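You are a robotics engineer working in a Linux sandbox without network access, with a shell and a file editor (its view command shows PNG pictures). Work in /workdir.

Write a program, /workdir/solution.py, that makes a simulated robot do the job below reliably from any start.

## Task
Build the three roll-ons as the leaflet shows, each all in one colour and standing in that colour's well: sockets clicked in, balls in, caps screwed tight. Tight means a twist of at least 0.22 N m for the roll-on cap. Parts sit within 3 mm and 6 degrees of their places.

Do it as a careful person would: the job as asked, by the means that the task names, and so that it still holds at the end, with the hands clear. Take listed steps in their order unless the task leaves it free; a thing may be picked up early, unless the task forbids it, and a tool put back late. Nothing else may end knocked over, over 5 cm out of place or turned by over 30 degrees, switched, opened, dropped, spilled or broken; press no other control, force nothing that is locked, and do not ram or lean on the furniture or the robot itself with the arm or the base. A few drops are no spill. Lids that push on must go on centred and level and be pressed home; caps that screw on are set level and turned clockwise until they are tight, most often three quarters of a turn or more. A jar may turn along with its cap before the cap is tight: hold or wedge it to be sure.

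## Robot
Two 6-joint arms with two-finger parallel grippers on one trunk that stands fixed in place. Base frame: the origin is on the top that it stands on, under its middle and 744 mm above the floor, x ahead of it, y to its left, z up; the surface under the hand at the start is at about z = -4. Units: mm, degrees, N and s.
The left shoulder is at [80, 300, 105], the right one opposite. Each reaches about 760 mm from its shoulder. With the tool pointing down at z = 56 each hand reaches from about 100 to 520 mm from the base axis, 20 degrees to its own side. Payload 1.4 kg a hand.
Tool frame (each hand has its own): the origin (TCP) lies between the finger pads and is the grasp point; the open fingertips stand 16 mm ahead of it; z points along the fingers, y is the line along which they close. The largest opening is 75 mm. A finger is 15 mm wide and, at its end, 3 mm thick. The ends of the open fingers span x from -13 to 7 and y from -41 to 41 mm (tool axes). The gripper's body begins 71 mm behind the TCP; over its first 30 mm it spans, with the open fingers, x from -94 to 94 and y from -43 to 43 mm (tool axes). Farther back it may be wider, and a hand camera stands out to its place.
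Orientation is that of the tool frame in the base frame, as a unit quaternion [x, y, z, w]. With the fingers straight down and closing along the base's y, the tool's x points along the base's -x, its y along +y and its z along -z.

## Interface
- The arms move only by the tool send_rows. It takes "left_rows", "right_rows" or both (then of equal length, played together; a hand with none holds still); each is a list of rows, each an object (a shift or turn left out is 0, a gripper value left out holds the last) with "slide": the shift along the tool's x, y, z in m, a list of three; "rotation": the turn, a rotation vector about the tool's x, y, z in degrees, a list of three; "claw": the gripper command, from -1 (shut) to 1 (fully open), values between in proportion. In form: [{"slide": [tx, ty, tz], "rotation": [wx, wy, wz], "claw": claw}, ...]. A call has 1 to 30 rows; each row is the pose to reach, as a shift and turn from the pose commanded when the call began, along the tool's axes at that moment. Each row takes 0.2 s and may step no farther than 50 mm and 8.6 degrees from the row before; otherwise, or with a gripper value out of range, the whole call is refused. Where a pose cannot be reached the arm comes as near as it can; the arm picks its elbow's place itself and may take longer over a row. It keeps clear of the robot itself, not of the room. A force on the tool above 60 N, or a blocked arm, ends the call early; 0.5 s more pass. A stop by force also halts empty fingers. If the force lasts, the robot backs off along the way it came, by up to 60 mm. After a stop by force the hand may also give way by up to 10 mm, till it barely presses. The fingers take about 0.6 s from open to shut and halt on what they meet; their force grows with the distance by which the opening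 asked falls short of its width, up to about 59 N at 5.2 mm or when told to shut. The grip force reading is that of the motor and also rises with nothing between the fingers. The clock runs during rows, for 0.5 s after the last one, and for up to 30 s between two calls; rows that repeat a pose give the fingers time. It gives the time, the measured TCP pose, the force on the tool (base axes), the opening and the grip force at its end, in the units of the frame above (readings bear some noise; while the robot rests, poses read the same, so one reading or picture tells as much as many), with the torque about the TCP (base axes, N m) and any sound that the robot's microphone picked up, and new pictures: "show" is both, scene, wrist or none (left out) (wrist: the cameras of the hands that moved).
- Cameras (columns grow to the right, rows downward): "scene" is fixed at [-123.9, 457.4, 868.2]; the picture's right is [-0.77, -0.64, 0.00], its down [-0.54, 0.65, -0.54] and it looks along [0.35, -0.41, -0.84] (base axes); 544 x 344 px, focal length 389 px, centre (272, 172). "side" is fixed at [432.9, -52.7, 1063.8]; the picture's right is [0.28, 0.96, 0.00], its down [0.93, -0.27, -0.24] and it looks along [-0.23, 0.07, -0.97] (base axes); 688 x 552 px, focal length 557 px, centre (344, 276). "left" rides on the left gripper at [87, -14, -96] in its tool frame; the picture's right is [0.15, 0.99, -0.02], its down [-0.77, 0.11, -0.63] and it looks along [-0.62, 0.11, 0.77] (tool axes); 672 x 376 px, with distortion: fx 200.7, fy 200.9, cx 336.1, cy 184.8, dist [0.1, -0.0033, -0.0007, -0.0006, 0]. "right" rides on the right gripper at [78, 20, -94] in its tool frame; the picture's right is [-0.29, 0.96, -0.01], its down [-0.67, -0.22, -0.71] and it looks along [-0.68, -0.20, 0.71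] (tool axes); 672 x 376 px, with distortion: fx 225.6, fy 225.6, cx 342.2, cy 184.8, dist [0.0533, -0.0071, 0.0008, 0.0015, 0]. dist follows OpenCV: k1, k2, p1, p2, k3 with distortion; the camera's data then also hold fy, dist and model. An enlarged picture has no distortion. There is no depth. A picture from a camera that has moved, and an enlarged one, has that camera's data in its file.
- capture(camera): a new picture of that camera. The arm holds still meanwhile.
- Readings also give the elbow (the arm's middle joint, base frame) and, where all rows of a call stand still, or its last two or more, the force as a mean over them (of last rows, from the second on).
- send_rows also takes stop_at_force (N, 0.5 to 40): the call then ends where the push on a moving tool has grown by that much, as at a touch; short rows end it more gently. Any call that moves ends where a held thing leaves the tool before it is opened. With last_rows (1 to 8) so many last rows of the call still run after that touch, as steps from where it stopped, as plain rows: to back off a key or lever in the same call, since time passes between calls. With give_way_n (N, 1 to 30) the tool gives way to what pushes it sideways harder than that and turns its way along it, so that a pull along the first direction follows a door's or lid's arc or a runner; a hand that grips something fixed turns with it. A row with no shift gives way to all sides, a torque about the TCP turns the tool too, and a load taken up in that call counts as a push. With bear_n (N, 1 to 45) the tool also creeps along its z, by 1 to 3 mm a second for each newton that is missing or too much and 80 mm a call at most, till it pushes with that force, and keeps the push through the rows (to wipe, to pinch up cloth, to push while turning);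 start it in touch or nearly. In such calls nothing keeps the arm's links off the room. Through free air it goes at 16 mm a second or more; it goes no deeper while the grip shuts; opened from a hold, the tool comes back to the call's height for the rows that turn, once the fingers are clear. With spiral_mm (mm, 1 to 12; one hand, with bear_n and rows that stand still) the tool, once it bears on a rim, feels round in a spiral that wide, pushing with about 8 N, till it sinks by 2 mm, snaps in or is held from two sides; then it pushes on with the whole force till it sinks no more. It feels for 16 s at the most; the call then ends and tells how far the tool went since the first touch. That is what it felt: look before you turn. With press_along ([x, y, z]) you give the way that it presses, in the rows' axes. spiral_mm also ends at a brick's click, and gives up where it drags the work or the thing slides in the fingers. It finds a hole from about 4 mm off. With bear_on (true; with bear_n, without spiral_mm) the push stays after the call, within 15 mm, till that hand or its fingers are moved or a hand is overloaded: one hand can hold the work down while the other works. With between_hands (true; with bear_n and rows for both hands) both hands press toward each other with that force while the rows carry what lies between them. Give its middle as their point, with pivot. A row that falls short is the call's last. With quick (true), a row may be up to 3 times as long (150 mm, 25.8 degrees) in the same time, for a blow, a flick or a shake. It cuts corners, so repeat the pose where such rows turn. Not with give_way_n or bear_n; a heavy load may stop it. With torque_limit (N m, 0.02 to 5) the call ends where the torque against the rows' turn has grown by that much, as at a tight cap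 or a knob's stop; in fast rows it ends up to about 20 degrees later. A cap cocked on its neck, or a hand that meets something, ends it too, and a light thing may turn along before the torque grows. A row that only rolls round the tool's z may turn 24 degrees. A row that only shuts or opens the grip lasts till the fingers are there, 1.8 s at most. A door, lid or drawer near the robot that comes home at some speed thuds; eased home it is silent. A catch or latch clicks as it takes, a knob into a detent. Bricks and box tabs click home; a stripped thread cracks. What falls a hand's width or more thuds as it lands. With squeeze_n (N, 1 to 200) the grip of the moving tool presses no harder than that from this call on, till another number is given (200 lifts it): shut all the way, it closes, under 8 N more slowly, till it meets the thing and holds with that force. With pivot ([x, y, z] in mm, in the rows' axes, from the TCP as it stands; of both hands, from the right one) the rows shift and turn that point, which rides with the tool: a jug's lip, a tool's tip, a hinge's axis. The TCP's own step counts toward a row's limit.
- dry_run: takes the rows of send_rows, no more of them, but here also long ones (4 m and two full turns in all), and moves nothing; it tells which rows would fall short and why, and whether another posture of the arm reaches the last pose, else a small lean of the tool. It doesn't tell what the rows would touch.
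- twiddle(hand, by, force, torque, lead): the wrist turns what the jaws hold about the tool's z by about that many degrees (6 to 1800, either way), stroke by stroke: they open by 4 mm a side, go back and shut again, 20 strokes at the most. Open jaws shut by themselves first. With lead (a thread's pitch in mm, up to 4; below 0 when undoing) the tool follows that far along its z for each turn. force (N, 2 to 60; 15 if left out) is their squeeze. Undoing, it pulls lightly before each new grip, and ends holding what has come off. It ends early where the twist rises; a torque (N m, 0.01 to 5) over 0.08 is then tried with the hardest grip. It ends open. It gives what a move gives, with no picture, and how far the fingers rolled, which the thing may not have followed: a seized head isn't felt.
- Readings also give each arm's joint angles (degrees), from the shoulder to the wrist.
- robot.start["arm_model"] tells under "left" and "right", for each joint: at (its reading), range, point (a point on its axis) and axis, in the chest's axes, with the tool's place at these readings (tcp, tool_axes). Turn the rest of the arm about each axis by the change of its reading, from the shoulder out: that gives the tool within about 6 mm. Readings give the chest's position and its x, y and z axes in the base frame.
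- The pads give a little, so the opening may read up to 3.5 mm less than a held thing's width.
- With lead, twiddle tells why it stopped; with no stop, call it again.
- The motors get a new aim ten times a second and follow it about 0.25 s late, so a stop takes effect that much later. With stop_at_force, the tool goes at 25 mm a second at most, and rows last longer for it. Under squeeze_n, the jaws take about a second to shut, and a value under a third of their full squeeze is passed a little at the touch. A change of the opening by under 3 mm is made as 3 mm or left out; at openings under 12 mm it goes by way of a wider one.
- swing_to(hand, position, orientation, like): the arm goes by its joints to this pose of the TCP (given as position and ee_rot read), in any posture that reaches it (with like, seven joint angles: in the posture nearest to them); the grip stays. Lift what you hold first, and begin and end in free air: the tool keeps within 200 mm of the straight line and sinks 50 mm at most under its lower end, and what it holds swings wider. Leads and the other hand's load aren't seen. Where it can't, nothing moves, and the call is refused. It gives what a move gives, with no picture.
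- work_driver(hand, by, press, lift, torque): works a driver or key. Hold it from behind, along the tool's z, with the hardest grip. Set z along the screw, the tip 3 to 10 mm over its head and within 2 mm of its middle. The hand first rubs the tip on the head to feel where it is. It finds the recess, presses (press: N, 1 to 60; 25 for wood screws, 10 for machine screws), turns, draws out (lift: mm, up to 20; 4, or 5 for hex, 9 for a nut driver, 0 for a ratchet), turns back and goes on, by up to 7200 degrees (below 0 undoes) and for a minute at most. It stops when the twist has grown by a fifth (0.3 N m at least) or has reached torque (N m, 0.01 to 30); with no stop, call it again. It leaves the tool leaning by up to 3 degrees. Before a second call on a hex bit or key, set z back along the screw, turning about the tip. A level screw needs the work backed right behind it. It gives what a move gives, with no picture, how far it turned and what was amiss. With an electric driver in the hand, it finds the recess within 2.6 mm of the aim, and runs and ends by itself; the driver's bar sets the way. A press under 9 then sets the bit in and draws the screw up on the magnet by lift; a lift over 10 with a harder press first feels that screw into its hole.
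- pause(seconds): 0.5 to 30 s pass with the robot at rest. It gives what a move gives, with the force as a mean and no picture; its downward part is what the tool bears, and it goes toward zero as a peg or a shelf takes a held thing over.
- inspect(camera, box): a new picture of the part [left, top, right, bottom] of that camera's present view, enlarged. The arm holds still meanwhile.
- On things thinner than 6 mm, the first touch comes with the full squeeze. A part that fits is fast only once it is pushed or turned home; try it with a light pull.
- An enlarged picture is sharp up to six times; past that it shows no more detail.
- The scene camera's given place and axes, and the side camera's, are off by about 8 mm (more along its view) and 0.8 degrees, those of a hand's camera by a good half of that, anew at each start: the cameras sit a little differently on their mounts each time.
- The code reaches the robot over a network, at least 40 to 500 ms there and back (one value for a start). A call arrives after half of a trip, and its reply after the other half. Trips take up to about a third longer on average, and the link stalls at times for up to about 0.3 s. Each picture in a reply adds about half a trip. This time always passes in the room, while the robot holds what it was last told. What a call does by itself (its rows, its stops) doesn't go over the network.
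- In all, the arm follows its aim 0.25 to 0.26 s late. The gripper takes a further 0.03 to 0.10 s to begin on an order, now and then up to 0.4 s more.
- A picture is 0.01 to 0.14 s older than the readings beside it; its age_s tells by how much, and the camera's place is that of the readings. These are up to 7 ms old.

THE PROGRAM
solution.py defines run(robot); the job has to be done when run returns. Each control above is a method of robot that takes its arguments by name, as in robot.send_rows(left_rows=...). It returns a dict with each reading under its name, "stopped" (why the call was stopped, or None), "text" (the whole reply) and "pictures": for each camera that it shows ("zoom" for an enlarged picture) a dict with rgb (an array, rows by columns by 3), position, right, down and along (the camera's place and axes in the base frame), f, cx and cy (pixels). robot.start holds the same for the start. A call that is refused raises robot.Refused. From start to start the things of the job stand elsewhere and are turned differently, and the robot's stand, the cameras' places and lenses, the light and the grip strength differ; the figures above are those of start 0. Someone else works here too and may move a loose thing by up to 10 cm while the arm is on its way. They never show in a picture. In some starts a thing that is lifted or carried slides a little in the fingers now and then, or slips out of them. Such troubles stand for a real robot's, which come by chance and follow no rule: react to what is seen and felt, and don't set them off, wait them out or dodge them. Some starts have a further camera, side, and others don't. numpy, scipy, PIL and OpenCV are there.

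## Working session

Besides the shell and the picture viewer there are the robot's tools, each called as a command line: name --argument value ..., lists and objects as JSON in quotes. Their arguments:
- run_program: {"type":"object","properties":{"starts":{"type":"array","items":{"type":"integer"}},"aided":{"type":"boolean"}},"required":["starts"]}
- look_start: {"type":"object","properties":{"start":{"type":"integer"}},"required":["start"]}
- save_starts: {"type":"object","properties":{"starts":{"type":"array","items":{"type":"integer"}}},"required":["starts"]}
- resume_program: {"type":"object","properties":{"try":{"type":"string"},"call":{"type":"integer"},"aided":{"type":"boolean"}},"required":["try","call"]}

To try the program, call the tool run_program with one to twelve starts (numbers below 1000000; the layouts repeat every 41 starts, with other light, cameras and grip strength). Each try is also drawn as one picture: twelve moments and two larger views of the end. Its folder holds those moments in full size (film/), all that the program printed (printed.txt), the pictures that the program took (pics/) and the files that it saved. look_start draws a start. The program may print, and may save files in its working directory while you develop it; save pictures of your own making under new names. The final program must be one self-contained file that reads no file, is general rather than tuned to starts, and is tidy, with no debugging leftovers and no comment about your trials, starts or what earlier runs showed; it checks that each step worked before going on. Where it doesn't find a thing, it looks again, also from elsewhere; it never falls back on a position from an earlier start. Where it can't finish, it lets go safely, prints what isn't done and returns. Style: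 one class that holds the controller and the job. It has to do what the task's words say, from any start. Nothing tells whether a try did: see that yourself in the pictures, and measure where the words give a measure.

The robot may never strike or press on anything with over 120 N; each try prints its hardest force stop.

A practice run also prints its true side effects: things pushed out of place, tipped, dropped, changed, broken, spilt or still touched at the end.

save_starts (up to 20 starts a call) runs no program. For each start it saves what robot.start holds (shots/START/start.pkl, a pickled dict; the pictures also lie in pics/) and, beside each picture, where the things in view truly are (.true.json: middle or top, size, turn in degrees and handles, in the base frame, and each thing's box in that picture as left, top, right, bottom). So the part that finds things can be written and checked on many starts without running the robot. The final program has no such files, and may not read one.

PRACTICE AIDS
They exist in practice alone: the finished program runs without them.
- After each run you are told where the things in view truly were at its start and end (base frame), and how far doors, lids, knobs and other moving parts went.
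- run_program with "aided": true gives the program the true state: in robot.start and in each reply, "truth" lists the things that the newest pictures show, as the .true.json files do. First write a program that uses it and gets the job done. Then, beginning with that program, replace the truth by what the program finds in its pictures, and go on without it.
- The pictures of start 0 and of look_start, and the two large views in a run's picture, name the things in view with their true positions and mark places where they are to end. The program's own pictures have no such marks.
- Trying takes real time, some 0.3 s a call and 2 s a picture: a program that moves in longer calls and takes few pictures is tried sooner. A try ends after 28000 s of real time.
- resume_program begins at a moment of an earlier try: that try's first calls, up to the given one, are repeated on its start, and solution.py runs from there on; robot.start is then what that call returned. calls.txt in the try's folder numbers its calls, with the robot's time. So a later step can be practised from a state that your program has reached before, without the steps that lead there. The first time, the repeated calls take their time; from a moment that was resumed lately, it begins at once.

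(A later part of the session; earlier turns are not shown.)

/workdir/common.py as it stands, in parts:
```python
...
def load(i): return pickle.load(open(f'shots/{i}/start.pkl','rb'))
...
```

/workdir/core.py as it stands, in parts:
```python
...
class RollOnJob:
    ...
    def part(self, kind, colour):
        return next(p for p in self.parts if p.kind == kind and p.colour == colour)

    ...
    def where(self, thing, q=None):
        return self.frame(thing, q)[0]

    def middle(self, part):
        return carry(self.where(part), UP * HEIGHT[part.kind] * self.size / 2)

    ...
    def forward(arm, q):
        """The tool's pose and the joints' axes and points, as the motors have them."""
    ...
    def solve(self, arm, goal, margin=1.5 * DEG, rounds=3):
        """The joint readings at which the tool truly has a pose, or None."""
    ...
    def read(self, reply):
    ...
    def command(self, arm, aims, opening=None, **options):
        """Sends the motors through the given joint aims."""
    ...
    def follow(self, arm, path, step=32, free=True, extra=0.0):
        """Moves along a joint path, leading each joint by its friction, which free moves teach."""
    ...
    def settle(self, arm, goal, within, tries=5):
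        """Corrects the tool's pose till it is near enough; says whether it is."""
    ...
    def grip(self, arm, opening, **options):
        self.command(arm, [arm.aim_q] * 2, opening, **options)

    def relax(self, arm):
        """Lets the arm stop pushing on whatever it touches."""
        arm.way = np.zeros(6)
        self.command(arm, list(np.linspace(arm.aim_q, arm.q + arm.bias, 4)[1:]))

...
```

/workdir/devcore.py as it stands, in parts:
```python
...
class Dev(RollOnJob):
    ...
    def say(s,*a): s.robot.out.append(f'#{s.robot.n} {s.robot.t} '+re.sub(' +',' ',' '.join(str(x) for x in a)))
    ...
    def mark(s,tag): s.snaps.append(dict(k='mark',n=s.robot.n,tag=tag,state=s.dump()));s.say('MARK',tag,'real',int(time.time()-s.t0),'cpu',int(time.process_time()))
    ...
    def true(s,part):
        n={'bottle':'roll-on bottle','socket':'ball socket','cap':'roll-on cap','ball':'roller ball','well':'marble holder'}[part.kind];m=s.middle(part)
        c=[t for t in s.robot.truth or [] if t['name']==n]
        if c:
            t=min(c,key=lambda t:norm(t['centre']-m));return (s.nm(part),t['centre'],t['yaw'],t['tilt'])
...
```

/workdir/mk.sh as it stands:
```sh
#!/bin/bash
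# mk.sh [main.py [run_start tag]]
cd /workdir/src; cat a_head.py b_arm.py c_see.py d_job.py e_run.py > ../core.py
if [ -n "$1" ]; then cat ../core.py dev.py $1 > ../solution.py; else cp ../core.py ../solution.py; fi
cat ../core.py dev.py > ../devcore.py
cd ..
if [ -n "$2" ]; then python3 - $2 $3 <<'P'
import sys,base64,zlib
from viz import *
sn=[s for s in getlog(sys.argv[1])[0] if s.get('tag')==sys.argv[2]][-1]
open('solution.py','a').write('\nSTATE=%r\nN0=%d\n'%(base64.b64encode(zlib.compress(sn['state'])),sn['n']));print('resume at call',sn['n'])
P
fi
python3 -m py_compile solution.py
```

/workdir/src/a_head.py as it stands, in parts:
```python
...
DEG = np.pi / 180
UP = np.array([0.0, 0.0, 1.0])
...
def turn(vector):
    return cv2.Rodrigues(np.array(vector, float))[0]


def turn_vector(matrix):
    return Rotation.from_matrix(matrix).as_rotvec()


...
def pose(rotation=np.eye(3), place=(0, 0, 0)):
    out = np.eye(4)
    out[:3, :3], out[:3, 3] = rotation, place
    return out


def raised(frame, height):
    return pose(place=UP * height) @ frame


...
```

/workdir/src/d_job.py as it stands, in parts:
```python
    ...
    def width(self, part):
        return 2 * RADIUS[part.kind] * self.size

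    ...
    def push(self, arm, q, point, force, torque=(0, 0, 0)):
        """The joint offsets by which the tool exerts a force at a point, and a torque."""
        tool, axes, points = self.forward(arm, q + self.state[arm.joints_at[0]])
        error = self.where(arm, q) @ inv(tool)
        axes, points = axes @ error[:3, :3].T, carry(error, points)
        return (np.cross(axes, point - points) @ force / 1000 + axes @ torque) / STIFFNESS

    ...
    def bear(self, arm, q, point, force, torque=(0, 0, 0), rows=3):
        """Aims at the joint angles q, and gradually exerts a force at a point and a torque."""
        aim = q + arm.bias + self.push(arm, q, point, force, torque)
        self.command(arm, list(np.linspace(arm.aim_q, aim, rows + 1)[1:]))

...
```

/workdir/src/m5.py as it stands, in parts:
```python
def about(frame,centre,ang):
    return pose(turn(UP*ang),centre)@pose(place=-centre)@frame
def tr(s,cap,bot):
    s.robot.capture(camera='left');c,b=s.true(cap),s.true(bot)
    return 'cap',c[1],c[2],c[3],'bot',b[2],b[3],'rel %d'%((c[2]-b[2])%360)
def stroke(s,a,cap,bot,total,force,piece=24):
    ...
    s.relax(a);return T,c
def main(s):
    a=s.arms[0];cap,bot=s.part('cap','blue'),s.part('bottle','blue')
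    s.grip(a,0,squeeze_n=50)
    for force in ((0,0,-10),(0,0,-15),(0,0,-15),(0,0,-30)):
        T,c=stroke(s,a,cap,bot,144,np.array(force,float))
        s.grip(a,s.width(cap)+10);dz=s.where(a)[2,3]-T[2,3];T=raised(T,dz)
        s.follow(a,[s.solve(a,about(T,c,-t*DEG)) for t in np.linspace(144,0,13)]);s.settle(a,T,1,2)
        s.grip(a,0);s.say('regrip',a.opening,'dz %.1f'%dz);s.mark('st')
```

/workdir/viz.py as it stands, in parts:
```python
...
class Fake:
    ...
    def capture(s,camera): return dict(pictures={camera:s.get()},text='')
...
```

```bash
cd /workdir && cat runs/015*/out.txt | cut -c1-150
```

```text
#411 703.8 24 lag 0.4 j6 0.33 Tz 0.05 F [-2.9 2.3 7.8] cap [336.0, 59.0, 96.0] -39.0 2 bot -110.0 2 rel 71
#413 706.5 48 lag 0.6 j6 0.43 Tz 0.03 F [-0.5 0.9 7.3] cap [335.0, 58.0, 96.0] -63.0 2 bot -110.0 2 rel 47
#415 709.3 72 lag 0.6 j6 0.36 Tz 0.04 F [ 1.1 -1.3 9.8] cap [334.0, 58.0, 95.0] -87.0 1 bot -111.0 1 rel 24
#417 712.0 96 lag 0.6 j6 0.38 Tz 0.05 F [ 2.1 -2.1 8.3] cap [334.0, 58.0, 95.0] -111.0 1 bot -111.0 1 rel 0
#419 714.6 120 lag 0.5 j6 0.36 Tz 0.02 F [ 2.4 -2.1 9.2] cap [333.0, 58.0, 94.0] -135.0 1 bot -112.0 1 rel 337
#421 717.2 144 lag 0.5 j6 0.38 Tz 0.04 F [ 2.8 -1.1 8.9] cap [332.0, 59.0, 94.0] -159.0 1 bot -112.0 1 rel 313
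#427 733.3 regrip 48.4 dz -0.9
#427 733.3 MARK st real 83 cpu 0
#430 736.8 24 lag 0.7 j6 0.61 Tz 0.04 F [-2. 0.5 13.4] cap [333.0, 59.0, 94.0] -148.0 1 bot -79.0 1 rel 291
#432 739.5 48 lag 0.9 j6 0.71 Tz 0.01 F [-1.4 -0.1 14.9] cap [333.0, 60.0, 94.0] -172.0 1 bot -79.0 1 rel 267
#434 742.1 72 lag 0.6 j6 0.54 Tz 0.05 F [ 1.7 -2.5 13. ] cap [333.0, 60.0, 93.0] 164.0 1 bot -79.0 1 rel 243
#436 744.9 96 lag 0.2 j6 0.28 Tz 0.05 F [ 1. -1.8 13.4] cap [333.0, 60.0, 93.0] 139.0 1 bot -80.0 1 rel 219
#438 747.6 120 lag 0.1 j6 0.09 Tz 0.06 F [ 1.6 -2.6 13.5] cap [334.0, 61.0, 93.0] 115.0 1 bot -80.0 1 rel 195
#440 750.2 144 lag 0.2 j6 0.34 Tz 0.06 F [ 1.3 -1.1 11.9] cap [334.0, 60.0, 93.0] 91.0 1 bot -81.0 1 rel 172
#447 767.5 regrip 48.4 dz -1.5
#447 767.5 MARK st real 167 cpu 1
#450 771.0 24 lag 0.8 j6 0.64 Tz 0.08 F [-1.9 2.2 12.4] cap [335.0, 58.0, 92.0] 109.0 0 bot -40.0 0 rel 149
#452 773.9 48 lag 0.8 j6 0.55 Tz 0.07 F [-1.2 0.8 14.8] cap [335.0, 59.0, 92.0] 85.0 0 bot -41.0 0 rel 126
#454 776.5 72 lag 0.6 j6 0.37 Tz 0.03 F [ 1.4 -2.2 14.5] cap [334.0, 59.0, 92.0] 60.0 1 bot -41.0 1 rel 101
#456 779.2 96 lag 0.9 j6 0.70 Tz 0.05 F [ 1.5 -1.4 13.6] cap [334.0, 60.0, 91.0] 37.0 1 bot -42.0 1 rel 79
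#458 781.8 120 lag 0.5 j6 0.26 Tz 0.07 F [-0.2 -1.4 14.7] cap [334.0, 60.0, 91.0] 12.0 1 bot -42.0 1 rel 54
#460 784.5 144 lag 0.1 j6 0.07 Tz 0.06 F [ 1.1 -1.7 14.3] cap [334.0, 60.0, 91.0] -12.0 1 bot -43.0 1 rel 31
#466 800.3 regrip 48.4 dz -0.7
#466 800.3 MARK st real 245 cpu 1
#469 804.0 24 lag 0.7 j6 0.63 Tz 0.03 F [-1.7 1.3 25.6] cap [335.0, 59.0, 90.0] -35.0 0 bot -43.0 0 rel 8
#471 806.6 48 lag 0.9 j6 0.64 Tz 0.01 F [-1.9 1.9 26. ] cap [335.0, 59.0, 90.0] -59.0 1 bot -43.0 1 rel 344
#473 809.3 72 lag 0.9 j6 0.66 Tz 0.03 F [ 0.1 -0.6 24.1] cap [335.0, 59.0, 90.0] -83.0 1 bot -43.0 1 rel 320
#475 811.9 96 lag 0.6 j6 0.37 Tz 0.08 F [ 1.6 -1.4 25.4] cap [335.0, 60.0, 90.0] -107.0 1 bot -44.0 1 rel 297
#477 814.5 120 lag 0.4 j6 0.43 Tz 0.09 F [ 0.7 -2.8 23.8] cap [334.0, 60.0, 89.0] -132.0 1 bot -45.0 1 rel 273
#479 817.2 144 lag 0.2 j6 0.32 Tz 0.08 F [ 0.6 -1.8 24.9] cap [334.0, 60.0, 89.0] -156.0 1 bot -45.0 1 rel 249
#484 832.0 regrip 49.0 dz -2.1
#484 832.0 MARK st real 360 cpu 2
#484 832.0 MARK end real 360 cpu 2
```

```bash
cd /workdir && python3 - <<'E'
s=open('src/m5.py').read()
s=s[:s.index('def main')]+'''def main(s):
    a=s.arms[0];cap,bot=s.part('cap','blue'),s.part('bottle','blue')
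    for total,force in ((144,(0,0,-15)),(48,(0,0,-30)),(48,(0,6,-25)),(48,(0,10,-35))):
        T,c=stroke(s,a,cap,bot,total,np.array(force,float),24 if total>100 else 12)
        s.grip(a,s.width(cap)+20);dz=s.where(a)[2,3]-T[2,3];T=raised(T,dz);s.say('open',a.opening,*tr(s,cap,bot))
        s.follow(a,[s.solve(a,about(T,c,-t*DEG)) for t in np.linspace(total,0,total//11)]);s.say('back',(s.where(a)-T)[:3,3],*tr(s,cap,bot));s.settle(a,T,1,2)
        s.grip(a,0);s.say('regrip',a.opening,'dz %.1f'%dz);s.mark('st')
'''
open('src/m5.py','w').write(s)
E
./mk.sh m5.py 015_5 st
```

```text
resume at call 484
```

resume_program --try "015_start5" --call 484 --aided true

```text
start 5: the program ran to its end; ended at 933 s after 67 calls; force stops 0; side effects: rollons cap blue is still touched; picture: runs/016_start5/film.png
truly, at the start (base frame, mm): marble holder middle [341.0, -21.0, 13.0], turned 95.0 degrees; roll-on bottle middle [363.0, 214.0, 38.0], turned -3.0 degrees; roller ball middle [312.0, -259.0, 20.0], turned 29.0 degrees; roll-on bottle middle [449.0, -322.0, 38.0], turned -147.0 degrees; roller ball middle [327.0, -335.0, 20.0], turned -22.0 degrees; roll-on bottle middle [449.0, -381.0, 38.0], turned -178.0 degrees; roller ball middle [342.0, -411.0, 20.0], turned -71.0 degrees; ball socket middle [276.0, 207.0, 15.0], turned -83.0 degrees; roll-on cap middle [353.0, 364.0, 27.0], turned 103.0 degrees; ball socket middle [227.0, 366.0, 15.0], turned 126.0 degrees; roll-on cap middle [416.0, -220.0, 27.0], turned 14.0 degrees; ball socket middle [230.0, 300.0, 15.0], turned -88.0 degrees; roll-on cap middle [360.0, 291.0, 27.0], turned -96.0 degrees; parts tray middle [384.0, -324.0, 6.0], turned -79.0 degrees; parts tray middle [307.0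, 293.0, 6.0], turned -83.0 degrees; roll-on set leaflet middle [641.0, -36.0, 131.0], turned -85.0 degrees
truly, at the end (base frame, mm): marble holder middle [307.0, -21.0, 13.0], turned 94.0 degrees; roll-on bottle middle [312.0, -100.0, 42.0], turned -17.0 degrees; roller ball middle [312.0, -100.0, 90.0], turned 52.0 degrees; roll-on bottle middle [307.0, -20.0, 42.0], turned 176.0 degrees; roller ball middle [307.0, -20.0, 96.0], turned 25.0 degrees; roll-on bottle middle [302.0, 60.0, 42.0], turned -91.0 degrees; ball socket middle [312.0, -100.0, 81.0], turned -117.0 degrees; roll-on cap middle [353.0, 364.0, 27.0], turned 103.0 degrees; ball socket middle [307.0, -20.0, 81.0], turned 35.0 degrees; roll-on cap middle [416.0, -220.0, 27.0], turned 14.0 degrees; roll-on cap middle [302.0, 60.0, 88.0], turned 74.0 degrees; parts tray middle [384.0, -324.0, 6.0], turned -79.0 degrees; parts tray middle [307.0, 293.0, 6.0], turned -83.0 degrees; roll-on set leaflet middle [641.0, -36.0, 131.0], turned -85.0 degrees
```

```bash
cd /workdir && cat runs/016*/out.txt | cut -c1-150 | sed 's/\.0\b//g'
```

```text
#487 835.7 24 lag 1.1 j6 0.90 Tz 0.07 F [-1.9 1.8 13.7] cap [334, 58, 89] -43 1 bot 90 1 rel 227
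#489 838.3 48 lag 0.8 j6 0.74 Tz -0.00 F [-1.5 0.8 10.3] cap [334, 59, 89] -67 1 bot 90 0 rel 203
#491 841 72 lag 1.2 j6 1.18 Tz 0.08 F [-0.3 0. 9.8] cap [333, 59, 88] -91 1 bot 83 1 rel 186
#493 843.6 96 lag 1.3 j6 1.09 Tz 0.10 F [ 0.6 -1.3 12.8] cap [334, 60, 89] -115 1 bot 61 1 rel 184
#495 846.3 120 lag 0.8 j6 0.82 Tz 0.06 F [ 0.7 -0.7 12.4] cap [334, 61, 89] -140 2 bot 37 2 rel 183
#497 849 144 lag 0.6 j6 0.75 Tz 0.08 F [ 0.2 -2. 12.5] cap [334, 60, 89] -164 1 bot 13 1 rel 183
#500 852.5 open 69.8 cap [334, 58, 88] -164 0 bot 13 0 rel 183
#503 862.5 back [-0. -0. 0.4] cap [334, 58, 88] -164 0 bot 13 0 rel 183
#504 865 regrip 48 dz -1.1
#504 865 MARK st real 92 cpu 0
#507 868.6 12 lag 1.5 j6 1.41 Tz 0.05 F [-2.4 0.7 26.4] cap [334, 59, 88] -174 0 bot 9 0 rel 177
#509 871.3 24 lag 1.8 j6 1.69 Tz 0.08 F [-0.1 -0.6 28.6] cap [334, 59, 88] 174 0 bot 1 0 rel 173
#511 874 36 lag 2.2 j6 1.89 Tz 0.10 F [-1.7 0.4 27.1] cap [334, 60, 88] 163 1 bot -10 1 rel 173
#513 876.6 48 lag 1.8 j6 1.75 Tz 0.07 F [-1.3 1. 27.6] cap [334, 59, 88] 150 1 bot -20 1 rel 170
#516 880.1 open 70.1 cap [333, 58, 88] 152 0 bot -18 0 rel 170
#518 883.9 back [-0.2 0.1 -0.2] cap [333, 58, 88] 152 0 bot -18 0 rel 170
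#519 886.3 regrip 48 dz -1.2
#519 886.3 MARK st real 159 cpu 1
#522 889.9 12 lag 1.4 j6 0.73 Tz 0.08 F [-2.1 -2.4 22.5] cap [334, 61, 88] 142 0 bot -28 0 rel 170
#524 892.5 24 lag 1.3 j6 0.72 Tz 0.09 F [-1. -2.8 20.9] cap [334, 62, 88] 130 0 bot -41 0 rel 171
#526 895.2 36 lag 1.4 j6 0.73 Tz 0.15 F [-1.3 -2. 21. ] cap [334, 63, 88] 118 0 bot -52 0 rel 170
#528 897.8 48 lag 1.3 j6 0.69 Tz 0.11 F [-0.2 -3.9 23.4] cap [334, 64, 88] 106 0 bot -65 0 rel 171
#531 901.3 open 69.1 cap [334, 63, 88] 106 0 bot -65 0 rel 171
#533 905 back [-0.1 -0.1 0.4] cap [334, 63, 88] 106 0 bot -65 0 rel 171
#534 907.5 regrip 48 dz -0.4
#534 907.5 MARK st real 221 cpu 1
#537 911.8 12 lag 0.4 j6 -0.77 Tz 0.16 F [-2.2 -2.1 27.4] cap [335, 75, 89] 94 2 bot -74 2 rel 168
#539 914.4 24 lag 1 j6 -0.29 Tz 0.22 F [-1.8 -3.7 28.2] cap [335, 75, 88] 83 2 bot -82 2 rel 165
#541 917.1 36 lag 0.8 j6 -0.60 Tz 0.10 F [-0.7 -3.1 28.6] cap [335, 76, 88] 71 2 bot -94 2 rel 165
#543 919.8 48 lag 1.2 j6 -0.15 Tz 0.14 F [-0.5 -2.9 26.8] cap [335, 76, 88] 59 1 bot -105 1 rel 164
#546 923.4 open 70.1 cap [333, 77, 88] 60 0 bot -105 0 rel 165
#548 927.1 back [3.2 1.1 1.1] cap [318, 74, 89] 75 3 bot -90 3 rel 165
#551 933.1 regrip 0 dz -3.1
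#551 933.1 MARK st real 302 cpu 1
#551 933.1 MARK end real 302 cpu 1
```

```bash
cd /workdir && sed -i "s/if s.get('tag')==sys.argv\[2\]\]/if s['k']=='mark' and sys.argv[2] in(s['tag'],str(s['n']))]/" mk.sh && cat > src/m5.py <<'E'
def about(frame,centre,ang):
    return pose(turn(UP*ang),centre)@pose(place=-centre)@frame
def tr(s,cap,bot):
    s.robot.capture(camera='left');c,b=s.true(cap),s.true(bot)
    return 'cap',c[1],c[3],'bot',b[1],b[2],b[3],'rel %d'%((c[2]-b[2])%360)
def stroke(s,a,cap,bot,T,c,th,total,force,M,piece=24):
    q=s.solve(a,about(T,c,-th*DEG));s.bear(a,q,c,force,M)
    while th<total:
        aims=[]
        for k in range(1,5):
            qn=s.solve(a,about(T,c,-(th+piece*k/4)*DEG));a.way=np.clip(a.way+(qn-q)/(0.05*DEG),-1,1);q=qn
            aims.append(q+a.bias+a.way*a.drag+s.push(a,q,c,force,M))
        s.command(a,aims+aims[-1:]*4);th+=piece
        now=s.where(a);got=-turn_vector(now[:3,:3]@T[:3,:3].T)[2]/DEG
        tq=a.torque+np.cross(now[:3,3]-c,a.force)/1000
        tool,ax,pt=s.forward(a,a.q);tau=np.cross(ax,tool[:3,3]-pt)@a.force/1000+ax@a.torque
        s.say(th,'lag %.1f'%(th-got),'d6 %.2f tau6 %.2f'%((a.q-a.aim_q)[5]/DEG,tau[5]),'T*100',(tq*100).round(),'F',a.force,'w',a.opening,*tr(s,cap,bot))
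def main(s):
    a=s.arms[0];cap,bot=s.part('cap','blue'),s.part('bottle','blue')
    T=s.where(a);c=s.middle(cap);c[:2]=s.middle(s.part('well','blue'))[:2];s.say(c-s.middle(cap))
    for F,M in ((3,0),(8,0.6),(8,1.1),(8,1.6)):
        s.say('== F,M',F,M)
        stroke(s,a,cap,bot,T,c,0,60,-UP*F,np.array([M,0,0.]),20);s.relax(a)
        s.grip(a,s.width(cap)+20)
        s.follow(a,[s.solve(a,about(T,c,-t*DEG)) for t in np.linspace(60,0,12)]);s.settle(a,T,1,2)
        s.grip(a,0,squeeze_n=200)
E
./mk.sh m5.py 016_5 519
```

```text
resume at call 519
```

resume_program --try "016_start5" --call 519 --aided true

```text
start 5: the program ran to its end; ended at 969 s after 48 calls; force stops 0; side effects: none; picture: runs/017_start5/film.png
truly, at the start (base frame, mm): marble holder middle [341.0, -21.0, 13.0], turned 95.0 degrees; roll-on bottle middle [363.0, 214.0, 38.0], turned -3.0 degrees; roller ball middle [312.0, -259.0, 20.0], turned 29.0 degrees; roll-on bottle middle [449.0, -322.0, 38.0], turned -147.0 degrees; roller ball middle [327.0, -335.0, 20.0], turned -22.0 degrees; roll-on bottle middle [449.0, -381.0, 38.0], turned -178.0 degrees; roller ball middle [342.0, -411.0, 20.0], turned -71.0 degrees; ball socket middle [276.0, 207.0, 15.0], turned -83.0 degrees; roll-on cap middle [353.0, 364.0, 27.0], turned 103.0 degrees; ball socket middle [227.0, 366.0, 15.0], turned 126.0 degrees; roll-on cap middle [416.0, -220.0, 27.0], turned 14.0 degrees; ball socket middle [230.0, 300.0, 15.0], turned -88.0 degrees; roll-on cap middle [360.0, 291.0, 27.0], turned -96.0 degrees; parts tray middle [384.0, -324.0, 6.0], turned -79.0 degrees; parts tray middle [307.0, 293.0, 6.0], turned -83.0 degrees; roll-on set leaflet middle [641.0, -36.0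, 131.0], turned -85.0 degrees
truly, at the end (base frame, mm): marble holder middle [296.0, -32.0, 13.0], turned 111.0 degrees; roll-on bottle middle [326.0, -107.0, 42.0], turned 2.0 degrees; roller ball middle [326.0, -107.0, 90.0], turned 71.0 degrees; roll-on bottle middle [297.0, -31.0, 42.0], turned -164.0 degrees; roller ball middle [297.0, -31.0, 96.0], turned 45.0 degrees; roll-on bottle middle [266.0, 43.0, 42.0], turned -160.0 degrees; ball socket middle [326.0, -107.0, 81.0], turned -98.0 degrees; roll-on cap middle [353.0, 364.0, 27.0], turned 103.0 degrees; ball socket middle [297.0, -31.0, 81.0], turned 55.0 degrees; roll-on cap middle [416.0, -220.0, 27.0], turned 14.0 degrees; roll-on cap middle [266.0, 43.0, 88.0], turned 10.0 degrees; parts tray middle [384.0, -324.0, 6.0], turned -79.0 degrees; parts tray middle [307.0, 293.0, 6.0], turned -83.0 degrees; roll-on set leaflet middle [641.0, -36.0, 131.0], turned -85.0 degrees
```

```bash
cd /workdir && cat runs/017*/out.txt | cut -c1-190 | sed 's/\.0\b//g'
```

```text
#519 0 [-2.2 0.2 0. ]
#519 0 == F,M 3 0
#522 890.2 20 lag 0.6 d6 0.80 tau6 -0.01 T*100 [-1. -3. 7.] F [-2.4 2.5 1.3] w 48 cap [334, 59, 88] 0 bot [334, 59, 42] -37 0 rel 170
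#524 893.3 40 lag 0.6 d6 0.78 tau6 -0.01 T*100 [-1. 3. -1.] F [-1.6 1.3 0.7] w 48 cap [334, 59, 88] 0 bot [333, 59, 42] -57 0 rel 170
#526 896.4 60 lag 0.6 d6 0.76 tau6 0.04 T*100 [-4. 4. 5.] F [0. 0.3 0.3] w 48 cap [333, 60, 89] 1 bot [333, 59, 42] -77 1 rel 170
#530 905.5 == F,M 8 0.6
#533 909.6 20 lag 1.1 d6 1.35 tau6 0.07 T*100 [-16. -4. 4.] F [-1.8 0.2 9.9] w 49 cap [334, 59, 88] 0 bot [334, 59, 42] -96 0 rel 171
#535 912.6 40 lag 1.1 d6 1.13 tau6 0.08 T*100 [-11. 1. 4.] F [-1.5 0. 6.4] w 48.7 cap [334, 60, 88] 0 bot [334, 59, 42] -116 0 rel 170
#537 915.7 60 lag 1 d6 1.12 tau6 0.07 T*100 [-3. 13. 10.] F [ 3.6 -3.9 7.4] w 48.7 cap [333, 60, 88] 0 bot [334, 60, 42] -136 0 rel 170
#541 924.8 == F,M 8 1.1
#544 928.8 20 lag 1 d6 0.89 tau6 -0.01 T*100 [-18. 3. 3.] F [-0.6 0.7 6.5] w 48.7 cap [335, 70, 89] 3 bot [335, 72, 43] -155 3 rel 170
#546 931.9 40 lag 0.7 d6 0.86 tau6 0.05 T*100 [-22. -0. 8.] F [-1.1 1.2 6.2] w 48.4 cap [334, 70, 89] 3 bot [335, 72, 43] -175 3 rel 170
#548 935 60 lag 1 d6 0.96 tau6 -0.01 T*100 [-17. 6. 1.] F [ 2.4 -2.3 7.4] w 48.4 cap [334, 70, 89] 3 bot [334, 73, 43] 165 3 rel 170
#554 946.5 == F,M 8 1.6
#557 950.6 20 lag 0 d6 0.38 tau6 0.02 T*100 [-5. -3. 14.] F [-2.3 2.3 -1.2] w 0 cap [304, 56, 88] 0 bot [304, 56, 42] -171 0 rel 170
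#559 953.7 40 lag 0.1 d6 0.36 tau6 0.06 T*100 [ 1. -0. 8.] F [-0.9 0.3 -0.2] w 0 cap [304, 56, 88] 0 bot [304, 56, 42] -171 0 rel 170
#561 956.8 60 lag 0.2 d6 0.47 tau6 -0.06 T*100 [-1. -2. -9.] F [ 3. -2.5 0.3] w 0 cap [304, 56, 88] 0 bot [304, 56, 42] -171 0 rel 170
#567 968.7 MARK end real 185 cpu 1
```

```bash
cd /workdir && python3 - <<'E'
import pickle,glob
for f in sorted(glob.glob('runs/00[678]*/log.pkl')):
    L=pickle.load(open(f,'rb'));print(f,type(L),len(L),{k:type(v).__name__ for k,v in L[len(L)//2].items()})
E
sed -n 1,60p exp_base.py | cut -c1-200; grep -n "def " kin.py
```

```text
runs/006_start5/log.pkl <class 'list'> 120 {'k': 'str', 'h': 'str', 'tag': 'str', 'cmd': 'ndarray', 'T': 'ndarray', 'q': 'ndarray', 'qc': 'ndarray', 'F': 'ndarray', 'M': 'ndarray', 'w': 'float', 't': 'float', 'text': 'str', 'goal': 'ndarray', 'qd': 'ndarray'}
runs/007_start5/log.pkl <class 'list'> 126 {'k': 'str', 'h': 'str', 'tag': 'str', 'cmd': 'ndarray', 'T': 'ndarray', 'q': 'ndarray', 'qc': 'ndarray', 'F': 'ndarray', 'M': 'ndarray', 'w': 'float', 't': 'float', 'text': 'str', 'goal': 'ndarray', 'qd': 'ndarray'}
runs/008_start46/log.pkl <class 'list'> 46 {'k': 'str', 'h': 'str', 'tag': 'str', 'cmd': 'ndarray', 'T': 'ndarray', 'q': 'ndarray', 'qc': 'ndarray', 'F': 'ndarray', 'M': 'ndarray', 'w': 'float', 't': 'float', 'text': 'str'}
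runs/008_start5/log.pkl <class 'list'> 46 {'k': 'str', 'h': 'str', 'tag': 'str', 'cmd': 'ndarray', 'T': 'ndarray', 'q': 'ndarray', 'qc': 'ndarray', 'F': 'ndarray', 'M': 'ndarray', 'w': 'float', 't': 'float', 'text': 'str'}
import pickle
VERB=False
np.set_printoptions(precision=1,suppress=True,linewidth=200)
class Arm:
    def __init__(s,robot,h,log):
        s.robot=robot;s.h=h;s.log=log
        s.ch=Chain(robot.start['arm_model'][h],np.array([0,0,105.]))
        s.take(robot.start); s.cmd=s.T.copy(); s.base=s.ch.pt[0][:2]
    def take(s,r):
        h=s.h;s.r=r
        s.T=pose(Rot.from_quat(r[h+'_ee_rot']).as_matrix(),r[h+'_position']); s.q=np.radians(np.array(r[h+'_joint angles'])[J])
        s.F=np.array(r[h+'_ft_force']);s.M=np.array(r[h+'_torque']);s.w=r[h+'_grip_width']
    def rows(s,Ts,claw=None):
        o=[]
        for T in Ts:
            D=np.linalg.inv(s.cmd)@T
            d={'slide':(D[:3,3]/1000).tolist(),'rotation':np.degrees(rotv(D[:3,:3])).tolist()}
            if claw is not None:d['claw']=claw
            o.append(d)
        return o
    def send(s,Ts,claw=None,tag='',**k):
        for i in range(0,len(Ts),30):
            r=s.robot.send_rows(**{s.h+'_rows':s.rows(Ts[i:i+30],claw)},**k)
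            s.cmd=Ts[i:i+30][-1].copy(); s.take(r)
            if r['stopped']: break
        s.rep(tag); return r
    def rep(s,tag):
        qc,e=s.ch.ik(s.cmd,s.q)
        s.log.append(dict(k='mv',h=s.h,tag=tag,cmd=s.cmd.copy(),T=s.T,q=s.q,qc=qc,F=s.F,M=s.M,w=s.w,t=s.r['t'],text=s.r['text']))
        if VERB: print(s.h[0],tag,s.r['t'],s.T[:3,3],'err',s.T[:3,3]-s.cmd[:3,3],np.degrees(rotv(s.T[:3,:3]@s.cmd[:3,:3].T)),'dq',np.degrees(s.q-qc),'F',s.F,'M',s.M*100,'w',s.w,s.r['stopped'] or '')
    def line(s,G,step=30,ang=6,A=None):
        A=s.cmd if A is None else A
        v=rotv(G[:3,:3]@A[:3,:3].T); d=G[:3,3]-A[:3,3]
        n=int(max(1,np.ceil(np.linalg.norm(d)/step),np.ceil(np.degrees(np.linalg.norm(v))/ang)))
        return [pose(rotm(v*t)@A[:3,:3],A[:3,3]+d*t) for t in np.arange(1,n+1)/n]
    def go(s,G,claw=None,step=30,ang=6,hold=1,**k):
        return s.send(s.line(G,step,ang)+[G]*hold,claw,**k)
    def swing(s,G):
        r=s.robot.swing_to(hand=s.h,position=G[:3,3].tolist(),orientation=Rot.from_matrix(G[:3,:3]).as_quat().tolist(),like=s.r[s.h+'_joint angles'])
        s.cmd=G.copy();s.take(r);s.rep('swing');return r
    def at(s,p,pitch,dyaw=0):
        d=np.array(p[:2])-s.base
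        return pose(down(np.degrees(np.arctan2(d[1],d[0]))+dyaw,pitch),p)
    def snap(s,tag='',box=None,cam=None):
        cam=cam or s.h
        r=s.robot.inspect(camera=cam,box=box) if box else s.robot.capture(camera=cam)
        p=r['pictures']['zoom' if box else cam]
        s.log.append(dict(k='pic',h=s.h,cam=cam,tag=tag,T=s.T,q=s.q,w=s.w,pic=p,truth=r.get('truth')))
        return r
def proj(p,X):
    R=np.array([p['right'],p['down'],p['along']]);c=(np.atleast_2d(X)-p['position'])@R.T
    x=c[:,:2]/c[:,2:]
    if 'dist' in p:
        k1,k2,p1,p2,k3=p['dist'];r2=(x**2).sum(1,keepdims=True);a,b=x[:,:1],x[:,1:]
        x=x*(1+k1*r2+k2*r2**2)+np.c_[2*p1*a*b+p2*(r2+2*a*a),p1*(r2+2*b*b)+2*p2*a*b]
    return x*[p['f'],p.get('fy',p['f'])]+[p['cx'],p['cy']]
def boxof(p,c,r):
    u=proj(p,np.array(c)+r*np.vstack([np.eye(3),-np.eye(3)]));H,W=p['rgb'].shape[:2]
    return [int(max(0,u[:,0].min())),int(max(0,u[:,1].min())),int(min(W,u[:,0].max())),int(min(H,u[:,1].max()))]
3:def rotm(v):
5:def rotv(R):
7:def pose(R,p):
10:def down(yaw=0,pitch=0):
14:    def __init__(s,m,chest):
19:    def fk(s,q,jac=False):
28:    def ik(s,G,q):
38:    def margin(s,q): return np.degrees(np.minimum(q-s.lim[:,0],s.lim[:,1]-q))
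```

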